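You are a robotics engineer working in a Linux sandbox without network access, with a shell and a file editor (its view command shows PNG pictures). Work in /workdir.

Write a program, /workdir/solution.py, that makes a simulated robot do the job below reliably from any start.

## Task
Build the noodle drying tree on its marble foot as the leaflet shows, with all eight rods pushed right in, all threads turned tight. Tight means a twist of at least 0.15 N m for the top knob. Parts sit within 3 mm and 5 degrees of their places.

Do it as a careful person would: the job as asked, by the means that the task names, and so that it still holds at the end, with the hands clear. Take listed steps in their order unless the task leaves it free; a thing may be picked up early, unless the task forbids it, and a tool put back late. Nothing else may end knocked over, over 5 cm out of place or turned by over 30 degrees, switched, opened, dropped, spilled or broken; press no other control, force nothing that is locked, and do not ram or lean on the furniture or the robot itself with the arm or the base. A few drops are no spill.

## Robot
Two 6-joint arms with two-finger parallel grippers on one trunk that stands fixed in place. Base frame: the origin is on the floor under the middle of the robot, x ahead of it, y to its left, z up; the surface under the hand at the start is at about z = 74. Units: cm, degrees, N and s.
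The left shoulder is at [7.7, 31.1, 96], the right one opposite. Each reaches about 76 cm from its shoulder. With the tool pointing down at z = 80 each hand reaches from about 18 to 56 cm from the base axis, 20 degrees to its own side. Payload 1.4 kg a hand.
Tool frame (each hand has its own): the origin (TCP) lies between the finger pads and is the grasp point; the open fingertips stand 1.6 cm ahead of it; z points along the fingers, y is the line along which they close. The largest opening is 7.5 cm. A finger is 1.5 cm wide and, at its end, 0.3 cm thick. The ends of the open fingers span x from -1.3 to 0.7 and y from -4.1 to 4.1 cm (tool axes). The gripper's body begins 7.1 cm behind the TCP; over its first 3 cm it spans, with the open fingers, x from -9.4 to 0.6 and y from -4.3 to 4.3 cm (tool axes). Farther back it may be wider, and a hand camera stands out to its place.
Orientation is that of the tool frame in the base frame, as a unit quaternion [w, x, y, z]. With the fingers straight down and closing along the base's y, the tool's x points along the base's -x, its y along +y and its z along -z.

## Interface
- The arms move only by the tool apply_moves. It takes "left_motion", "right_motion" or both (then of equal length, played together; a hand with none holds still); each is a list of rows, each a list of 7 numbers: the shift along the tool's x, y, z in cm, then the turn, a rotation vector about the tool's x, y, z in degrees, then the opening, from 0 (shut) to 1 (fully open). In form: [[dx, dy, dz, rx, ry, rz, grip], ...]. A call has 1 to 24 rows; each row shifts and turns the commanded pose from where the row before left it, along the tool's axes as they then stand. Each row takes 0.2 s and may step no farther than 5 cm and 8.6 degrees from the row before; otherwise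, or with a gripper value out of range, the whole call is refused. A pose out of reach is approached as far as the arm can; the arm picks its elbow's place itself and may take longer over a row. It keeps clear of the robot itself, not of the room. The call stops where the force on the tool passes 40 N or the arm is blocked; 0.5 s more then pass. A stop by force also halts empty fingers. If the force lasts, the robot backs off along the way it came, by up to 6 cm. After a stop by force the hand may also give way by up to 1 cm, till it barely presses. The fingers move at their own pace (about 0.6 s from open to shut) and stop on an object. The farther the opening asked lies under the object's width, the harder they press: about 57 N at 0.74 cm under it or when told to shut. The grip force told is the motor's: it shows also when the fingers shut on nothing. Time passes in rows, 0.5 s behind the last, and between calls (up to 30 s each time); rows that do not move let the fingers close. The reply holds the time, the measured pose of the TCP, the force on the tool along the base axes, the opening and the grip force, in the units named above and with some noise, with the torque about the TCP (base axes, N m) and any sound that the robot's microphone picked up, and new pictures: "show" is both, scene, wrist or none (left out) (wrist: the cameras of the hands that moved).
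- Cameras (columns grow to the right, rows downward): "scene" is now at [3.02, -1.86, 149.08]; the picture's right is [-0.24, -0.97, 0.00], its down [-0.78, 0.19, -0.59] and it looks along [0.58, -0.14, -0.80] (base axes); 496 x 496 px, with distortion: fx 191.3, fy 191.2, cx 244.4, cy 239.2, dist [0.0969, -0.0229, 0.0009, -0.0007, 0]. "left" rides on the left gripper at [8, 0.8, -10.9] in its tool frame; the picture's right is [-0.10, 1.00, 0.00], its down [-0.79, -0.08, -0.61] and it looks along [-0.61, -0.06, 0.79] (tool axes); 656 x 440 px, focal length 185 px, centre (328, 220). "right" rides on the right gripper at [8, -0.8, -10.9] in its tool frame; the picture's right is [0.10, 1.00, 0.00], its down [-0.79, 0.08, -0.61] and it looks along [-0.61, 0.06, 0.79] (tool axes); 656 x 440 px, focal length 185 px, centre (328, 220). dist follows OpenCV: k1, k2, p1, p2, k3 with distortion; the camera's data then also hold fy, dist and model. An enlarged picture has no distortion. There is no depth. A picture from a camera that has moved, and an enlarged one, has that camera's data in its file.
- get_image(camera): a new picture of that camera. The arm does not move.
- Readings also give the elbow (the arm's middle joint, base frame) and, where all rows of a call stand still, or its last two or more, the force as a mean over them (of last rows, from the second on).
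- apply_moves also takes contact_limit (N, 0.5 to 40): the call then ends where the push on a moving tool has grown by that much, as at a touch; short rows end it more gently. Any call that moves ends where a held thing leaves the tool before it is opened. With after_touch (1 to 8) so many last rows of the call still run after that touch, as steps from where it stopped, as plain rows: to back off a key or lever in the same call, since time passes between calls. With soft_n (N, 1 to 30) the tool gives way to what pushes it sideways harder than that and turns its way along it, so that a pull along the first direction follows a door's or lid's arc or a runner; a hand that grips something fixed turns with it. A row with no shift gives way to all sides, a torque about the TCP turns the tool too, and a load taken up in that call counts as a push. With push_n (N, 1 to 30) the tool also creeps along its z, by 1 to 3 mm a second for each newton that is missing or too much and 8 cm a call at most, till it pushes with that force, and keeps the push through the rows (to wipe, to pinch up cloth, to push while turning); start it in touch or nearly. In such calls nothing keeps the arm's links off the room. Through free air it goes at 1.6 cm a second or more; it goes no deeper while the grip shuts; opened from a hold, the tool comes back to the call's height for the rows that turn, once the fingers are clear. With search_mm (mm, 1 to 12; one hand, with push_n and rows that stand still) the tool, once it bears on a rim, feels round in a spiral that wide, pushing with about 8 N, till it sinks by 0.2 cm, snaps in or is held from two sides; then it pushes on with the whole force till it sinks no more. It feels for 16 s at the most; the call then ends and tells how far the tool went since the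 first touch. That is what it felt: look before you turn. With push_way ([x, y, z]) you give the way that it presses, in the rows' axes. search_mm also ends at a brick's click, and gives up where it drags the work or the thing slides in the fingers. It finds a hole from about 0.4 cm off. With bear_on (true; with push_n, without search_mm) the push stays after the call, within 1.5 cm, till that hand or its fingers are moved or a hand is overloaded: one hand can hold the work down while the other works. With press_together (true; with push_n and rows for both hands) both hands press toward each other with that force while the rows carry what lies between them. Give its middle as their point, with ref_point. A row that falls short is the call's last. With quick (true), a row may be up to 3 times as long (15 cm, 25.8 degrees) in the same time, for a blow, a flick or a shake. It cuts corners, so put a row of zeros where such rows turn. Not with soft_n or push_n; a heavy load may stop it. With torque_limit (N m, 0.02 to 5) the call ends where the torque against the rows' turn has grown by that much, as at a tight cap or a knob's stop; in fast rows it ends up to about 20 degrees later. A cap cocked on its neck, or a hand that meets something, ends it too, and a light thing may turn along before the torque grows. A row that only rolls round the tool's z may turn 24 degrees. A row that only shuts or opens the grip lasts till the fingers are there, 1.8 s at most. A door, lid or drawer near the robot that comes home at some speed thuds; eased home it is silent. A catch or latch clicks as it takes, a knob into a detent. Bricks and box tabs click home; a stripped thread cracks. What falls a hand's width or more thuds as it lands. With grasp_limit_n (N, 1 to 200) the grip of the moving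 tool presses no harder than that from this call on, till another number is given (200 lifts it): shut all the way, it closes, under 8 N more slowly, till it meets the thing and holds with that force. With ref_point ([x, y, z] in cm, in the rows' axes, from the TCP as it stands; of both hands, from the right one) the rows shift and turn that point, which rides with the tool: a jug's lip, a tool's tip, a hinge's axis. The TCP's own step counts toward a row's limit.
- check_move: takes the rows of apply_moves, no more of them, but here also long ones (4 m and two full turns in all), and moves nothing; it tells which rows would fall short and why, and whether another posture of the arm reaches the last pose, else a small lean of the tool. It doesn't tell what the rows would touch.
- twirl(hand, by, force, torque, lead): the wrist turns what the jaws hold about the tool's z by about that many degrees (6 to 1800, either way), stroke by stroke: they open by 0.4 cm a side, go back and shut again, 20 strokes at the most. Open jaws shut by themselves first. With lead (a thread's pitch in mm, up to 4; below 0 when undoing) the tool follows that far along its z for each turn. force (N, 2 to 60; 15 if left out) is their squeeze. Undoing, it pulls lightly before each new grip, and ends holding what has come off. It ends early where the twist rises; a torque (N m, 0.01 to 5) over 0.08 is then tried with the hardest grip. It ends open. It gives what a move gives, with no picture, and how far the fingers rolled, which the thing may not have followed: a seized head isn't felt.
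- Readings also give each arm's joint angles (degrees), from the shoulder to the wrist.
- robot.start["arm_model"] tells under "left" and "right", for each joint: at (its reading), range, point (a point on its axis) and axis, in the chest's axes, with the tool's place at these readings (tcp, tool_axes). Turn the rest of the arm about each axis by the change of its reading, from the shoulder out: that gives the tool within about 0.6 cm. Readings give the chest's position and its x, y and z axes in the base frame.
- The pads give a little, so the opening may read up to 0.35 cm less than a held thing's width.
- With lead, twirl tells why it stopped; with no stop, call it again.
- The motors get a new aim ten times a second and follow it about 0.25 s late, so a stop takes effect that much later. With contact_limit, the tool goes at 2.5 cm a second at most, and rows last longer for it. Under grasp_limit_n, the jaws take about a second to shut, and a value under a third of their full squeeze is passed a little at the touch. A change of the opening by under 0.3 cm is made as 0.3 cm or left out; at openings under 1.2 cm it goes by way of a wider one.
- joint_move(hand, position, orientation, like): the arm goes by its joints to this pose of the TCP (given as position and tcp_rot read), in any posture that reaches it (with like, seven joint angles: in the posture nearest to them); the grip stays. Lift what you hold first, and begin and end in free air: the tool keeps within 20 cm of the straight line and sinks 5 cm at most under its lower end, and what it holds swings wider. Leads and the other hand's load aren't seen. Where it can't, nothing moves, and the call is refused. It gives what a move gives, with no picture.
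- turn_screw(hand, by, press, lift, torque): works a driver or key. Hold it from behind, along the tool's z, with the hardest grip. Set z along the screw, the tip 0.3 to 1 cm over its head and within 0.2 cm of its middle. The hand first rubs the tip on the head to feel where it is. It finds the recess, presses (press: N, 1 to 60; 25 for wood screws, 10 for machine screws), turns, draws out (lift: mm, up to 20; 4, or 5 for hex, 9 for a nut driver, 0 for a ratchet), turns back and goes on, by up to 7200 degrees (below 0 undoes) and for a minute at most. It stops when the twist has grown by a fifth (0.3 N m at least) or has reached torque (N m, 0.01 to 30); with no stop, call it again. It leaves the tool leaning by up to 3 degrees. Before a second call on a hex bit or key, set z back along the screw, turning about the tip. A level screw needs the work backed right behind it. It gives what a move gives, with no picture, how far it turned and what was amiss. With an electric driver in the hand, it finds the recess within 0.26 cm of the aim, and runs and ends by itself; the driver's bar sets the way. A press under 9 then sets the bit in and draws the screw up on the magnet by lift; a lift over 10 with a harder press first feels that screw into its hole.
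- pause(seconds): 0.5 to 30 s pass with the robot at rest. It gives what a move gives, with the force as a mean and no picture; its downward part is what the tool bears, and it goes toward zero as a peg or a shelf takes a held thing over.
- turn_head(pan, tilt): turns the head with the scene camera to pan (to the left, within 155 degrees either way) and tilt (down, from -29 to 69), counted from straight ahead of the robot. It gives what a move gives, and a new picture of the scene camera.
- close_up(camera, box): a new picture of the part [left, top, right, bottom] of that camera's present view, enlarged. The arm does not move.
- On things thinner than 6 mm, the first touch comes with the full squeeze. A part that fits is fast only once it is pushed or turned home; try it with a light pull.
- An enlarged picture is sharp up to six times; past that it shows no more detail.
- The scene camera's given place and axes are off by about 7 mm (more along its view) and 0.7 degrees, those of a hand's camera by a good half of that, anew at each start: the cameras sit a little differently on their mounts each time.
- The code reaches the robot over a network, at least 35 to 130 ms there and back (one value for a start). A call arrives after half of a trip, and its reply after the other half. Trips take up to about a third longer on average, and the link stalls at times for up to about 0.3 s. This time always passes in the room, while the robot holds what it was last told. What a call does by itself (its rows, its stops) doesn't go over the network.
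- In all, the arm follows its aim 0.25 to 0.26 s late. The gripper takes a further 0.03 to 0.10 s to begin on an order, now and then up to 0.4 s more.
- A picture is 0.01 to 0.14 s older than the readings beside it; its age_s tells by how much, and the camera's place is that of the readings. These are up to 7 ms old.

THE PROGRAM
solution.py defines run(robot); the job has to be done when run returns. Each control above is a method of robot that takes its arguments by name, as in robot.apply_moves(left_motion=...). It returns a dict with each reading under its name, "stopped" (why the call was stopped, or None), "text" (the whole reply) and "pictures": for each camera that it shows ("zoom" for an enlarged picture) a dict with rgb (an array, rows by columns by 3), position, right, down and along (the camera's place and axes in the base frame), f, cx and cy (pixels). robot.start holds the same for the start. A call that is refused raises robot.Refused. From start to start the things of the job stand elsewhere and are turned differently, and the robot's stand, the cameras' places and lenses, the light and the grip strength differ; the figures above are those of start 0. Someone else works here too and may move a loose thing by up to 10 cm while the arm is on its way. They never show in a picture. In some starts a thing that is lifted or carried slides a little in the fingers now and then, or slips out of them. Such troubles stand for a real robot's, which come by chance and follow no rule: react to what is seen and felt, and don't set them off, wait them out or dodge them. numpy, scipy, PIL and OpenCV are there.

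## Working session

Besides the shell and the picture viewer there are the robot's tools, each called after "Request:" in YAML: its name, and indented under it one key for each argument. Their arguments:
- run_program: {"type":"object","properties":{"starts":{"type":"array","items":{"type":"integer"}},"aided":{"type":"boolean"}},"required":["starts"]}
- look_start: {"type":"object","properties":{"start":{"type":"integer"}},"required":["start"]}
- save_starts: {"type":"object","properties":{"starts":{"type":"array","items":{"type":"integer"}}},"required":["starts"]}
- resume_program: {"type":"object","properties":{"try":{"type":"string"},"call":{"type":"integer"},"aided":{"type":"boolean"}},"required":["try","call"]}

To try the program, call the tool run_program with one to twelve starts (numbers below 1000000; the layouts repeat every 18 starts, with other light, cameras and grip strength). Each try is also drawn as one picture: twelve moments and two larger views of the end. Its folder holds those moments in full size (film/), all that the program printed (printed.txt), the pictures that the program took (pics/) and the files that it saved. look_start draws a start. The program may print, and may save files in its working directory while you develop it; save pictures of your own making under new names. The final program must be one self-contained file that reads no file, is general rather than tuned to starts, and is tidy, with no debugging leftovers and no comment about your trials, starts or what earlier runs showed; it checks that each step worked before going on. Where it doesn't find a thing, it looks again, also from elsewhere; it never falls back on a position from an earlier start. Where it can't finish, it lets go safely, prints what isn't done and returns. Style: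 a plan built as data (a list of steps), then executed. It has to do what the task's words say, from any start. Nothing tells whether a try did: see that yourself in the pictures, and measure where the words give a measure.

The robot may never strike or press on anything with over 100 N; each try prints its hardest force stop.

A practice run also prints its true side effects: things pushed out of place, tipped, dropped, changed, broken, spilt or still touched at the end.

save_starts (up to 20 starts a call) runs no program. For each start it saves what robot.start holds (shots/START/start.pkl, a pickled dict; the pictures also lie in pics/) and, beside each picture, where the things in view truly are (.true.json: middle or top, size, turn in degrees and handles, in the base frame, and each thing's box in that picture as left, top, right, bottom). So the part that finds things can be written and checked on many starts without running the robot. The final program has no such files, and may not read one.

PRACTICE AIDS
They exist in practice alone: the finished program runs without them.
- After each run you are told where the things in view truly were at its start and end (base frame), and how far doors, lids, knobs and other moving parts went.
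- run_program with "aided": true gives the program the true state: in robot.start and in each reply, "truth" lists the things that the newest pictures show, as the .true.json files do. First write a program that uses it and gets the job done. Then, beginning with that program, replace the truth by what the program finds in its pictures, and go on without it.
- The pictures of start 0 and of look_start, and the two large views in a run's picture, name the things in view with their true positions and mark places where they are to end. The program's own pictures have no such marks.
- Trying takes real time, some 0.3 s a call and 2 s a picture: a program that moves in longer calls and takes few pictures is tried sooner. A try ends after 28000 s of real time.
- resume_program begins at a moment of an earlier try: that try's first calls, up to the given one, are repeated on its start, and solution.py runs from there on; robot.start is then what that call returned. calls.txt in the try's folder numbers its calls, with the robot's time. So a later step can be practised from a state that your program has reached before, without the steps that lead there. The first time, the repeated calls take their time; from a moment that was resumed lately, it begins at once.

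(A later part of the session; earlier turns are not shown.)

```bash
cd /workdir; diff -r dev/src_v14 src | head -250; cat dev/g2.py; cat src/c_parts.py
```

```text
diff -r dev/src_v14/c_wfind.py src/c_wfind.py
50,51c50,51
< def table_top(view):
<     """The mask of the green table with all that lies on it."""
---
> def table_top(view, outlines=()):
>     """The mask of the green table with all that lies on it, taking in some outlines known to be there."""
53c53,54
<     return filled(view, [np.argwhere(green[::4, ::4])[:, ::-1] * 4] if green.any() else [])
---
>     pixels = np.vstack([np.argwhere(green[::4, ::4])[:, ::-1] * 4, *map(view.project, outlines)])
>     return filled(view, [pixels] if len(pixels) else [])
169c170
<         share *= len(points) / len(shape.showing(T, eye)[0])
---
>         share *= (len(points) / len(shape.showing(T, eye)[0])) ** (2 if kind == 'rod' else 1)
diff -r dev/src_v14/f_plan.py src/f_plan.py
44,46c44,46
<     def height(self, points):
<         """For each row of points, how far the nearest is from the table and the slabs."""
<         least = points[..., 2] - TABLE
---
>     def height(self, points, dip=0.0):
>         """For each row of points, how far the nearest is from the slabs and from a level that far under the table."""
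>         least = points[..., 2] - TABLE + dip
67c67,68
<     If they are webbed, nothing may come between them either.
---
>     If they are webbed, nothing may come between them either. With a dip they may be sent that much
>     too low, so that the bare table bears them.
70c71
<     def __init__(self, hand, gap, load=None, at_work=False, webbed=False):
---
>     def __init__(self, hand, gap, load=None, at_work=False, webbed=False, dip=0.0):
77c78
<         self.hand = hand
---
>         self.hand, self.dip = hand, dip
88,89c89,92
<                 least = np.minimum(least, weight * (room.height(world) + GRAZE * (weight > 1)))
<                 for a, b in (frames[0][:, :3, 3] - 10 * Z, frames[0][:, :3, 3]), (frames[1][:, :3, 3], frames[2][:, :3, 3]):
---
>                 height = room.height(world, self.dip) + GRAZE if weight > 1 else room.height(world)
>                 least = np.minimum(least, weight * height)
>                 base, shoulder, elbow = (frames[k][:, :3, 3] for k in range(3))
>                 for a, b in (base - 10 * Z, base), (shoulder, elbow):
diff -r dev/src_v14/h_cell.py src/h_cell.py
50a51,53
>     def corners(self, name):
>         return apply(self.belief[name], shape_of(name).corners())
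> 
156c159
<             points = np.vstack([apply(self.belief[name], shape_of(name).corners()) for name in names])
---
>             points = np.vstack([self.corners(name) for name in names])
diff -r dev/src_v14/i_xfind.py src/i_xfind.py
7c7
< FARTHEST = 66    # no part is looked for farther ahead than this
---
> FARTHEST = {'leaflet': 80, 'rod': 73}    # how far ahead a thing is looked for, where that is not 66 cm
52,53c52,57
<     allowed = (cell.table.distance(places) < -2.5) & ((places[..., 0] < FARTHEST) | (kind == 'leaflet'))
<     return search(plan, kind, cv2.resize(np.uint8(allowed), plan.size) > 0, cell.room(), sharp, guesses)
---
>     allowed = (cell.table.distance(places) < -2.5) & (places[..., 0] < FARTHEST.get(kind, 66))
>     allowed = cv2.resize(np.uint8(allowed), plan.size)
>     if name not in STANDING:
>         outlines = [cell.corners(other) for other in ('foot', *BOARDS) if cell.knows(other)]
>         allowed &= cv2.erode(np.uint8(table_top(plan, outlines)), np.ones((int(SCALE),) * 2))
>     return search(plan, kind, allowed > 0, cell.room(), sharp, guesses)
157c161
<     places = grid((20, 37, 54), np.arange(-56, 57, 16), [TABLE + 1])
---
>     places = grid((20, 35, 50, 63), np.arange(-56, 57, 16), [TABLE + 1])
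170,171c174,175
<         corners = apply(cell.belief['foot'], shape_of('foot').corners())
<         watch(cell, arm, corners, along(rot(Z * (bearing + swing)) @ rot(Y * dip) @ X), skip=['foot'], stay=0)
---
>         sight = rot(Z * (bearing + swing)) @ rot(Y * dip) @ X
>         watch(cell, arm, cell.corners('foot'), along(sight), skip=['foot'], stay=0)
diff -r dev/src_v14/j_hold.py src/j_hold.py
37c37
< HOVER, RETREAT = 5.0, 3.5
---
> HOVER, RETREAT, DIP = 5.0, 3.5, 0.6
57,60c57
<     """Tool poses in a part's frame, each with a cost; the first of each list is liked best.
< 
<     With anyhow, those are given too that are good enough only for moving the part about.
<     """
---
>     """Tool poses in a part's frame, each with a cost; the first of each list is liked best."""
75c72
<     """What the ways of handling one part cost one arm, with the other arm out of the way."""
---
>     """What the ways of handling one part cost one arm, with the other arm out of the way.
77,79c74,80
<     def __init__(self, cell, arm, name, moved=None):
<         self.arm, self.name, self.holding = arm, name, HOLDING[kind_of(name)]
<         self.body, self.webbed = (Body(arm.hand, gap_for(name), None, True, webbed) for webbed in (False, True))
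---
>     With anyhow, those count too that are good enough only for moving the part about.
>     """
> 
>     def __init__(self, cell, arm, name, moved=None, anyhow=False):
>         self.arm, self.name, self.holding, self.anyhow = arm, name, HOLDING[kind_of(name)], anyhow
>         self.body = Body(arm.hand, gap_for(name), at_work=True)
>         self.webbed = Body(arm.hand, gap_for(name), at_work=True, webbed=True, dip=DIP * anyhow)
85c86
<         """Of (cost, tool poses, label) choices, the one that costs least, as (cost, label)."""
---
>         """Of (cost, tool poses to pass through, label) choices, the one that costs least, as (cost, label)."""
95c96,97
<                 clearance = body.clearances([joints_for(self.arm.hand, T) for T in poses], self.room).min()
---
>                 postures = np.array([joints_for(self.arm.hand, T) for T in poses])
>                 clearance = body.clearances([*postures, *(postures[1:] + postures[:-1]) / 2], self.room).min()
127,130c129,131
<     def grasps(self, price, anyhow=False):
<         """The grasps for which a price is finite, with that added to their cost; those tried before cost more."""
<         priced = [(cost + price(grasp)[0] + 0.8 * sum(angle(grasp[:3, 2], old[:3, 2]) < 8 for old in self.tried), grasp)
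<                   for cost, grasp in grasps_of(kind_of(self.name), anyhow)]
---
>     def grasps(self, price):
>         """The grasps for which a price is finite, with that added to their cost."""
>         priced = [(cost + price(grasp)[0], grasp) for cost, grasp in grasps_of(kind_of(self.name), self.anyhow)]
134c135
<         """Of some priced grasps, the one that best suits a place as well."""
---
>         """Of some priced grasps, the one that best suits a place as well; those tried before cost more."""
136a138
>             cost += 0.8 * sum(angle(grasp[:3, 2], old[:3, 2]) < 8 for old in self.tried)
163a166,168
> 
>     def price(self, name):
>         return lambda place: self.choose(name, place).cost
diff -r dev/src_v14/k_skills.py src/k_skills.py
53,54c53,55
<         if (norm(change[:3]) > 1 or norm(change[3:]) > 6) and not Reach(cell, arm, name).allows(belief[name] @ grasp):
<             raise Trouble(f'the {name} lies otherwise than it seemed')
---
>         if norm(change[:3]) > 1 or norm(change[3:]) > 6:
>             if not Reach(cell, arm, name, anyhow=True).allows(belief[name] @ grasp):
>                 raise Trouble(f'the {name} lies otherwise than it seemed')
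56a58
>     arm.settle(belief[name] @ grasp, within=0.4, tries=1)
77c79
<     reach, best = Reach(cell, arm, arm.held), Choice(np.inf)
---
>     reach, best = Reach(cell, arm, arm.held, anyhow=True), Choice(np.inf)
89c91
<     reaches = [Reach(cell, arm, name) for arm in cell.arms.values()]
---
>     reaches = [Reach(cell, arm, name, anyhow=True) for arm in cell.arms.values()]
91c93
<     grasps = [reach.grasps(functools.partial(reach.taking, here), anyhow=True)[:60] for reach in reaches]
---
>     grasps = [reach.grasps(functools.partial(reach.taking, here))[:60] for reach in reaches]
99c101
<         take(cell, Reach(cell, first.arm, name).choose(here, [(0, first.grasp)]))
---
>         take(cell, Reach(cell, first.arm, name, anyhow=True).choose(here, [(0, first.grasp)]))
111c113
<     if relay(cell, name, lambda place: errand.choose(name, place).cost):
---
>     if relay(cell, name, errand.price(name)):
123c125
<     """The parts of a kind that may be taken next, made sure of; one that has strayed comes first."""
---
>     """The parts of a kind that may be taken next, made sure of."""
134c136,139
<     """Choose a part and a grasp that will serve to fit it, laying things out anew where there is none."""
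---
>     """Choose a part and a grasp that will serve to fit it, laying things out anew where there is none.
> 
>     A part that has strayed is seen to first, before the growing tree bars the way to it.
>     """
138c143
<     for _ in range(4):
---
>     for _ in range(5):
141,144c146,152
<         choices = [errand.choose(name, cell.belief[name]) for name in names]
<         if min(choices).arm:
<             return min(choices, key=lambda c: c.cost - 0.02 * norm(c.place[:3, 3] - arm_base('right')) if c.arm else np.inf)
<         rearrange(cell, names[0], errand)
---
>         usable = {name: choice for name in names if (choice := errand.choose(name, cell.belief[name])).arm}
>         strayed = [name for name in names if 0 < len(cell.tried.get(name, ())) < 4]
>         if not usable:
>             rearrange(cell, names[0], errand)
>         elif not any(relay(cell, name, errand.price(name)) for name in strayed if name not in usable):
>             return min(usable.values(), key=lambda choice: (
>                 choice.name not in strayed, choice.cost - 0.02 * norm(choice.place[:3, 3] - arm_base('right'))))
diff -r dev/src_v14/l_fit.py src/l_fit.py
36c36
<             points = np.vstack([points, apply(self.belief[self.name], shape_of(self.name).corners())])
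---
>             points = np.vstack([points, self.cell.corners(self.name)])
166c166
<         belief, cameras = self.belief, (self.arm.camera, self.helper.camera)
---
>         cameras = self.arm.camera, self.helper.camera
171c171
<                 corners = apply(belief[self.name], shape_of(self.name).corners())
---
>                 corners = self.cell.corners(self.name)
exec(open('/workdir/dev/sur.py').read().split("if __name__")[0])
import time
def load(run,call):
    ck=sorted((int(f.split('ck_')[1][:-4]),f) for f in glob.glob(run+'/ck_*.pkl'));f=[f for c,f in ck if c<=call][-1]
    st=pickle.load(open(f,'rb'));c=Cell.__new__(Cell);vars(c).update(st['cell']);c.table=Convex(st['table'])
    c.belief=Belief();vars(c.belief).update(st['belief']);c.arms={h:Arm(c,h) for h in SIDE}
    for h,a in c.arms.items(): vars(a).update(st['arms'][h])
    S=[s for s in pickle.load(open(run+'/shots.pkl','rb')) if (s['call'] or 1e9)<=call]
    return c,S[-1]['poses']
if __name__=='__main__':
    run,call,name=sys.argv[1],int(sys.argv[2]),sys.argv[3].replace('_',' ')
    c,P=load(run,call);c.enter(name,P[name],doubt(.1,.3));k=kind_of(name)
    step=[s for s in TRUNK_STEPS+ROD_STEPS if s.part==k][0];seat=c.belief[step.base]@step.seats[0]
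    e=Errand(c,name,seat,step.stroke);print({a.hand:len(g) for a,g in e.grasps.items()},e.choose(name,c.belief[name]).cost)
    R=[Reach(c,a,name,anyhow=True) for a in c.arms.values()];G=[r.grasps(functools.partial(r.taking,c.belief[name])) for r in R];print([len(g) for g in G],[[round(x[0],1) for x in g[:3]] for g in G])
    for k,pl in enumerate(free_places(c,name,c.belief[name][:3,3])):
        f=min(r.choose(pl,g[:60]) for r,g in zip(R,G));print(k,apply(pl,shape_of(name).middle),round(heading(pl[:3,2])),round(f.cost,1),round(e.choose(name,pl).cost,1))
        if k>25:break
# ---------------------------------------------------------------- the parts and the hand

TABLE = 74.0
FOOT_HEIGHT, POST_HOLE_DEPTH, STICK_HOLE_DEPTH = 3.2, 2.4, 2.2
STICK_HOLE, STICK_LENGTH = (5.0, -5.0), 14.0
SHOULDER, POST_TOP, POST_LENGTH = 15.2, 23.7, 24.9
HUB_HEIGHT, SPACER_HEIGHT, KNOB_HEIGHT = 2.6, 3.4, 3.4
ROD_LENGTH, HUB_RADIUS = 14.0, 3.0
RACK = [frame((-ROD_LENGTH / 2, 3.4 * (k - 3.5), 1.3), X, Z) for k in range(8)]
RESTS = {'rod': ('rod board', RACK),
         'stick': ('post board', [frame((-1.6 - 7 * way, 4.5, 1.3), way * X, Z) for way in (1, -1)])}


def foot_shape():
    """Origin in the middle of the top face."""
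    shape = Shape(0.3).prism(square(15), -FOOT_HEIGHT, 0)
    shape.walls(square(15), square(2.48), -FOOT_HEIGHT, 0).slab(0, 0, (7.5, 7.5), 0)
    shape.slab(0, 0, (1.24, 1.24), 0).slab(*STICK_HOLE, (0.55, 0.55), 0)
    shape.spacing = 0.12
    shape.prism(square(2.48), -POST_HOLE_DEPTH, 0, (False, True), hollow=True)
    return shape.prism(square(1.09, STICK_HOLE), -STICK_HOLE_DEPTH, 0, (False, True), hollow=True)


def stick_shape():
    """Origin at the blue end."""
    shape = Shape(0.12).tower([(0.69, 0), (1, 0.3), (1, STICK_LENGTH)]).prism(square(1), 11, 11, (True, False))
    shape.core = Shape().solid(square(0.8), 0, 11).solids
    return shape


def post_shape():
    """Origin at the thick end."""
    profile = [(2, 0), (2.4, 0.3), (2.4, SHOULDER), (1.6, SHOULDER), (1.6, POST_TOP - 0.3), (1.2, POST_TOP)]
    return Shape(0.15).tower(profile).lathe([(0.36, POST_TOP), (0.36, POST_LENGTH)], rims=(1,))


def hub_shape(hole_turn):
    """Origin in the middle of the underside; the rods' holes face along x and y."""
    outline = np.array([apply(turn(Z, 90 * k), (3, y, 0))[:2] for k in range(4) for y in (-1.8, 1.8)])
    hole = square(1.66, degrees=hole_turn)
    shape = Shape(0.15).prism(outline, 0, HUB_HEIGHT).prism(hole, 0, HUB_HEIGHT, hollow=True)
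    for k in range(4):
        mouth = frame(level(90 * k) * 3 + Z * HUB_HEIGHT / 2, level(90 * k))
        shape.ring(mouth, 0.52, [(0, 1), (0, -1)])
    return shape.walls(outline, hole, 0, HUB_HEIGHT)


def spacer_shape():
    shape = Shape(0.1).prism(square(2.57), 0, SPACER_HEIGHT)
    shape.prism(square(1.67), 0, SPACER_HEIGHT, hollow=True)
    return shape.walls(square(2.57), square(1.67), 0, SPACER_HEIGHT)


def knob_shape():
    profile = [(1.39, 0), (1.39, 1.3), (1.69, 2.0), (1.59, 2.8), (0.89, KNOB_HEIGHT)]
    return Shape(0.08).lathe(profile, rims=(0, 4)).ring(np.eye(4), 0.44, [(0, -1), (0, 1)])


def rod_shape():
    profile = [(0.37, 0), (0.5, 0.15), (0.5, ROD_LENGTH - 0.15), (0.37, ROD_LENGTH)]
    return Shape(0.2).lathe(profile, rims=(0, 3))


def board_shape(length, width, bars):
    """Origin in the middle of the top face; bars run along y, given as (x, y, length, height)."""
    outline = square(1) * (length, width)
    shape = Shape(0.5).prism(outline, -1, 0).solid(outline, -1, 0).slab(0, 0, (length / 2, width / 2), 0)
    shape.core = shape.solids[:1]
    for x, y, span, height in bars:
        shape.solid(square(1) * (0.85, span) + (x, y), 0, height).slab(x, y, (0.42, span / 2), min(height, 0.8))
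    return shape


def leaflet_shape(width=42.0, back=0.42):
    """Origin in the middle of the lower edge; it leans back along x. Only its lowest strip is drawn."""
    def sheet(height):
        return np.array([(0, -1, 0), (back, -1, 1), (back, 1, 1), (0, 1, 0)]) * (height, width / 2, height)

    shape, front, strip = Shape(0.4, bare=True), np.array([-1, 0, back]), sheet(5)
    for k in (0, 2, 3):
        shape.edge(strip[k], strip[(k + 1) % 4], front, -front)
    shape.core, shape.solids = ([Convex(np.vstack([sheet(h), sheet(h) + 0.3 * X]))] for h in (5, 27))
    return shape


SHAPES = {'post board': board_shape(29, 26, [(-6.1, 4.5, 3, 0.8), (2.9, 4.5, 3, 0.8), (6.7, 10, 4, 0.4)]),
          'rod board': board_shape(19, 28, [(x, 0, 26.4, 1.25) for x in (-5, 5)]),
          'leaflet': leaflet_shape(), 'foot': foot_shape(), 'stick': stick_shape(), 'post': post_shape(),
          'dark hub': hub_shape(0), 'spacer': spacer_shape(), 'red hub': hub_shape(45),
          'knob': knob_shape(), 'rod': rod_shape()}


def kind_of(name):
    return name.rstrip(' 0123456789')


def shape_of(name):
    return SHAPES[kind_of(name)]


PLATE = Shape().solid(square(1) * (24.7, 87) + (3.65, 0), 79, 85.3)
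OPEN = 7.5
FINGER_SECTIONS = [(1.6, -0.6, 0, 0.3), (0.9, -1.0, 0, 0.4), (-1.1, -2.8, 0.05, 0.75),
                   (-4.0, -5.6, 0.2, 1.95), (-6.5, -9.4, 0.3, 2.9)]
FINGER_EDGES = [((0.58, 0.33, 1.2), (0.59, 0.70, -0.9)), ((0.63, 1.03, -1.9), (0.64, 2.16, -4.6)),
                ((-0.95, -0.04, 0.9), (-4.15, 0.16, -2.6)), ((0.58, 0.04, 1.6), (0.58, 0.18, 1.6))]


@functools.cache
def gripper_shape(gap):
    """The gripper in the tool frame: the fingers' outlines and all that blocks a view."""
    shape = Shape(0.12, bare=True)
    for side in (-1, 1):
        for a, b in np.add(FINGER_EDGES, (0, gap / 2, 0)) * (1, side, 1):
            shape.edge(a, b, X - Z, Z - X)
        for pair in zip(FINGER_SECTIONS, FINGER_SECTIONS[1:]):
            shape.solids.append(Convex([(x, side * (gap / 2 + y), z) for z, back, *ys in pair
                                        for x in (back, 0.65) for y in ys]))
    half = max(4.3, gap / 2 + 2.9)
    shape.solids.append(block((-9.4, 0.65), (-half, half), (-9.8, -6.3)))
    shape.solids.append(block((-7.4, -1.4), (-3, 3), (-22, -9.8)))
    return shape
```

```bash
cd /workdir; cat dev/sub.py; cat src/e_belief.py | sed -n 1,163p; cat src/d_kin.py; grep -n "def lying_doubt" -A8 src/*.py; grep -n "def aimed" -A8 src/*.py
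```

```text
def sub(f,a,b):
    f='/workdir/src/'+f;s=open(f).read(); assert s.count(a)==1,(f,a,s.count(a)); open(f,'w').write(s.replace(a,b))
# ---------------------------------------------------------------- what is known, and how well

LINK_MASSES = [(1, (0, 0, 13), 1.3), (2, (12, 0, 4), 1.0), (3, (4, 0, 2), 0.45),
               (4, (2, 0, 0), 0.4), (5, (8, 0, -1), 0.8)]
# An arm's errors: six joint offsets, the sag of four joints, a shift of the tool that the joints share,
# and a nudge that holds only nearby.
ZEROS, SAG, SHIFT, LASTING, LOCAL = slice(0, 6), slice(6, 10), slice(10, 13), slice(0, 13), slice(13, 19)
ARM_DOUBT = np.r_[0.7, 0.6, 0.7, 3.0, 2.2, 3.0, 0.03, 0.1, 0.15, 0.4, [0.17] * 3, [0.06] * 3, [0.16] * 3]
USUAL_SAG = np.array([0.03, 0.11, 0.35, 0.65])
WORK_SPOT = np.array([34.0, 0, -11])    # from the shoulder; there the errors of place about cancel


def mount(hand):
    """Where a hand's camera is meant to sit in the tool frame."""
    side = SIDE[hand]
    return frame((8, 0.8 * side, -10.9), (-0.6085, -0.0596 * side, 0.791), (-0.0975 * side, 0.995, 0))


def gravity_torques(hand, q):
    frames = np.array(links(hand, q)[:6])
    axes = np.einsum('kij,kj->ki', frames[:, :3, :3], joint_axes(hand))
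    torques = np.zeros(6)
    for link, centre, mass in LINK_MASSES:
        levers = apply(frames[link], centre) - frames[:link + 1, :3, 3]
        torques[:link + 1] += (np.cross(levers, -0.0981 * mass * Z) * axes[:link + 1]).sum(axis=1)
    return torques


def lever(arm):
    """Turns a nudge about one point into the same nudge about a point that far away."""
    matrix = np.eye(6)
    matrix[:3, 3:] = np.radians(np.cross(np.eye(3), arm).T)
    return matrix


def joint_rates(hand, q, point):
    """The nudge of the tool about a point for a degree of each joint."""
    return jacobian(hand, q, point) * np.repeat([np.radians(100), 1], 3)[:, None]


def error_terms(hand, q):
    """Degrees by which each joint is off its reading for a unit of each lasting error."""
    rates = joint_rates(hand, q, links(hand, q)[-1][:3, 3])
    shifts = np.linalg.solve(rates.T @ rates + 1e-5 * np.eye(6), rates[:3].T)
    return np.hstack([np.eye(6), np.diag(gravity_torques(hand, q))[:, 1:5], shifts])


def usual_errors(hand):
    """Mean and covariance of an arm's errors before anything has been seen."""
    spot_at, mix = arm_base(hand) + WORK_SPOT, np.eye(len(ARM_DOUBT))
    q = joints_for(hand, aimed(spot_at))
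    mix[SHIFT, :SAG.stop] = -joint_rates(hand, q, spot_at)[:3] @ error_terms(hand, q)[:, :SAG.stop]
    return mix[:, SAG] @ USUAL_SAG, mix @ np.diag(ARM_DOUBT ** 2) @ mix.T


class Belief:
    """A Kalman filter over the arms' errors and the poses of cameras and things.

    Each pose is kept relative to a parent: the room, the head, a hand or another thing.
    """

    def __init__(self):
        self.values, self.slots, self.parents, self.cov = {}, {}, {}, np.zeros((0, 0))
        self.motors, self.terms, self.head = {}, {}, np.eye(4)
        for hand in SIDE:
            self.put(hand, *usual_errors(hand))
            self.put(hand + ' camera', mount(hand), doubt(0.35, 0.3), hand)
        self.put('scene camera', np.eye(4), doubt((0.5, 0.5, 1.1), 0.5), 'head')

    def __getitem__(self, name):
        """The pose of something in the room."""
        if name is None or name == 'head':
            return self.head if name else np.eye(4)
        if name in SIDE:
            return nudged(links(name, self.joints(name))[-1], self.values[name][LOCAL])
        return self[self.parents[name]] @ self.values[name]

    def joint_errors(self, hand, motors):
        return error_terms(hand, motors) @ self.values[hand][LASTING]

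    def joints(self, hand):
        return self.motors[hand] + self.terms[hand] @ self.values[hand][LASTING]

    def rough_motors(self, hand, T, joints):
        """About what the motors read when the tool is at T; near a straight elbow the shift counts for more."""
        plain = joints_for(hand, pose(-self.values[hand][SHIFT]) @ T)
        bend, plain_bend = joints[2] - STRAIGHT, plain[2] - STRAIGHT
        read_bend = (bend + np.sqrt(max(2 * plain_bend * abs(plain_bend) - bend ** 2, 0))) / 2
        return plain + FOLDING * (read_bend - plain_bend) - self.values[hand][ZEROS] - (0, 0.5, 0.6, 0.3, 0, 0)

    def motors_for(self, hand, T):
        """What the motors read when the tool truly is at T."""
        T = nudged(T, -self.values[hand][LOCAL])
        joints = joints_for(hand, T)
        motors = rough = self.rough_motors(hand, T, joints)
        for _ in range(3):
            motors = np.clip(joints - self.joint_errors(hand, motors), rough - 3, rough + 3)
        return motors

    def moved(self, hand, motors):
        """Take in new motor readings; the farther the arm went, the less its local error holds."""
        kept = np.exp(-norm(motors - self.motors.get(hand, motors)) / 60)
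        self.motors[hand], self.terms[hand] = motors, error_terms(hand, motors)
        local = np.arange(len(self.cov))[self.slots[hand]][LOCAL]
        self.values[hand][LOCAL] *= kept
        self.cov[local] *= kept
        self.cov[:, local] *= kept
        self.cov[local, local] += (1 - kept ** 2) * ARM_DOUBT[LOCAL] ** 2

    def put(self, name, value, cov, parent=None):
        """Enter something anew, unrelated to all else."""
        if name not in self.slots:
            self.slots[name] = slice(len(self.cov), len(self.cov) + len(cov))
            self.cov = np.pad(self.cov, (0, len(cov)))
        slot = self.slots[name]
        self.cov[slot], self.cov[:, slot] = 0, 0
        self.values[name], self.parents[name], self.cov[slot, slot] = value, parent, cov

    def loosen(self, name, cov):
        """Allow for a thing having moved; cov is given in the room's axes."""
        slot, back = self.slots[name], twice(self[self.parents[name]]).T
        self.cov[slot, slot] += back @ cov @ back.T

    def rates(self, name, point):
        """The nudge about a point that something undergoes for a unit of each unknown."""
        rates = np.zeros((6, len(self.cov)))
        while name in self.slots:
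            carry = lever(point - self[name][:3, 3])
            if name in SIDE:
                joints = joint_rates(name, self.joints(name), point)
                rates[:, self.slots[name]] = np.hstack([joints @ self.terms[name], carry])
            else:
                rates[:, self.slots[name]] = carry @ twice(self[self.parents[name]])
            name = self.parents[name]
        return rates

    def between(self, name, other):
        point = self[name][:3, 3]
        return self.rates(name, point) - self.rates(other, point)

    def doubt(self, name, other=None):
        """Covariance of where something is in relation to something else."""
        rates = self.between(name, other)
        return rates @ self.cov @ rates.T + doubt(0.002, 0.01)

    def attach(self, name, parent):
        """From now on a thing goes with a new parent."""
        change = np.eye(len(self.cov))
        change[self.slots[name]] = twice(self[parent]).T @ self.between(name, parent)
        self.cov = change @ self.cov @ change.T
        self.values[name], self.parents[name] = inv(self[parent]) @ self[name], parent

    def relate(self, name, other, T, information, noise=0.0):
        """Take in that something is at T, supposing that the other is where it is believed to be."""
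        rates, miss = self.between(name, other), offset(T, self[name])
        shared = self.cov @ rates.T
        gain = shared @ information @ np.linalg.inv(np.eye(6) + (rates @ shared + noise) @ information)
        step = gain @ miss
        self.cov -= gain @ shared.T
        self.cov = (self.cov + self.cov.T) / 2
        for key, value in self.values.items():
            part = step[self.slots[key]]
            self.values[key] = nudged(value, part) if value.ndim == 2 else value + part
# ---------------------------------------------------------------- the arms' kinematics

SIDE = {'left': 1, 'right': -1}
UPPER_ARM, FOREARM, WRIST, HAND = 26.4, (24.5, 6.0), 7.4, (16.63, 4.4)
JOINT_LOW = np.array([-148, -88, 2, -88, 2, -118.0])
JOINT_HIGH = np.array([173, 118, 175, 88, 178, 118.0])
STRAIGHT = np.degrees(np.arctan2(FOREARM[1], FOREARM[0]))    # the elbow's reading with the arm stretched
FOLDING = np.array([0, -0.5, 1, -0.5, 0, 0])                 # how the joints go as the arm draws in
TOOL_AXES = np.array([[0, 0, 1], [0, 1, 0], [-1, 0, 0.0]])
DOWN = np.diag([-1.0, 1.0, -1.0])


def arm_base(hand):
    return np.array([6.0, 30.0 * SIDE[hand], 96.0])


def joint_axes(hand):
    side = SIDE[hand]
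    return np.array([-side * Z, Y, Y, Y, side * Z, -side * X])


@functools.cache
def joint_terms(hand):
    """Each joint's transform, as the terms that go with 1, the angle's sine and its versine."""
    terms = np.zeros((3, 6, 4, 4))
    places = [arm_base(hand), (2, 0, 0), (0, 0, UPPER_ARM), (FOREARM[0], 0, FOREARM[1]), WRIST * X, 0 * X]
    for k, (place, axis) in enumerate(zip(places, joint_axes(hand))):
        cross = np.cross(np.eye(3), axis)
        terms[0, k], terms[1, k, :3, :3], terms[2, k, :3, :3] = pose(place), cross, cross @ cross
    return terms


def links(hand, q):
    """The frames after each of the six joints, and the tool's; q may hold rows of postures."""
    angles = np.radians(q - np.array([0, 0, 90, 0, 90, 0]))[..., None, None]
    fixed, sine, versine = joint_terms(hand)
    steps = np.moveaxis(fixed + np.sin(angles) * sine + (1 - np.cos(angles)) * versine, -3, 0)
    return list(itertools.accumulate([*steps, pose((HAND[0], 0, -HAND[1]), TOOL_AXES)], np.matmul))


def joints_for(hand, T):
    """Joint angles that put the tool at T; beyond the arm's length the elbow's goes negative."""
    side = SIDE[hand]
    wrist = apply(T, (-HAND[1], 0, -HAND[0])) - arm_base(hand)
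    swing = heading(wrist)
    axes = rot(-swing * Z) @ T[:3, :3] @ TOOL_AXES.T
    pitch = wrap(np.degrees(np.arctan2(-axes[2, 0], axes[0, 0])) - 45) + 45
    yaw = np.degrees(np.arcsin(np.clip(axes[1, 0], -1, 1)))
    roll = np.degrees(np.arctan2(-axes[1, 2], axes[1, 1]))
    out = np.hypot(wrist[0], wrist[1]) - 2 - WRIST * np.cos(np.radians(pitch))
    up = wrist[2] + WRIST * np.sin(np.radians(pitch))
    span, fore = np.hypot(out, up), np.hypot(*FOREARM)
    bend = np.arccos(np.clip((span ** 2 - UPPER_ARM ** 2 - fore ** 2) / (2 * UPPER_ARM * fore), -1, 1))
    shoulder = np.degrees(np.arctan2(out, up) - np.arctan2(fore * np.sin(bend),
                                                           UPPER_ARM + fore * np.cos(bend)))
    elbow = STRAIGHT + np.degrees(bend) - 20 * max(0.0, span - UPPER_ARM - fore)
    return np.array([-side * swing, shoulder, elbow, pitch - shoulder - elbow + 90,
                     90 + side * yaw, -side * roll])


def slack(q):
    """Degrees that the joints have to spare; elbow and wrist are to stay bent."""
    return float(min((q - JOINT_LOW).min(), (JOINT_HIGH - q).min(), (q[2] - 28) / 2,
                     q[4] - 12, 168 - q[4]))


def aimed(p, bearing=0.0, pitch=0.0, roll=0.0):
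    """Tool pose at p: fingers down, raised by pitch toward the bearing, then rolled."""
    return pose(p, rot(Z * bearing) @ rot(-Y * pitch) @ DOWN @ rot(Z * roll))


def jacobian(hand, q, point):
    """Motion of a point that rides with the tool, in metres and radians, per radian of each joint."""
    frames = np.array(links(hand, q)[:6])
    axes = np.einsum('kij,kj->ki', frames[:, :3, :3], joint_axes(hand))
    return np.hstack([np.cross(axes, point - frames[:, :3, 3]) / 100, axes]).T
src/c_wfind.py:145:def lying_doubt(kind, T, across, height, tilt, yaw):
src/c_wfind.py-146-    """The doubt about a thing on the table, given for its middle."""
src/c_wfind.py-147-    carry = lever(-T[:3, :3] @ SHAPES[kind].middle)
src/c_wfind.py-148-    return carry @ doubt((across, across, height), (tilt, tilt, yaw)) @ carry.T
src/c_wfind.py-149-
src/c_wfind.py-150-
src/c_wfind.py-151-def lies_flat(T, degrees=5):
src/c_wfind.py-152-    return np.abs(T[2, :3]).max() > np.cos(np.radians(degrees))
src/c_wfind.py-153-
src/d_kin.py:67:def aimed(p, bearing=0.0, pitch=0.0, roll=0.0):
src/d_kin.py-68-    """Tool pose at p: fingers down, raised by pitch toward the bearing, then rolled."""
src/d_kin.py-69-    return pose(p, rot(Z * bearing) @ rot(-Y * pitch) @ DOWN @ rot(Z * roll))
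src/d_kin.py-70-
src/d_kin.py-71-
src/d_kin.py-72-def jacobian(hand, q, point):
src/d_kin.py-73-    """Motion of a point that rides with the tool, in metres and radians, per radian of each joint."""
src/d_kin.py-74-    frames = np.array(links(hand, q)[:6])
src/d_kin.py-75-    axes = np.einsum('kij,kj->ki', frames[:, :3, :3], joint_axes(hand))
```

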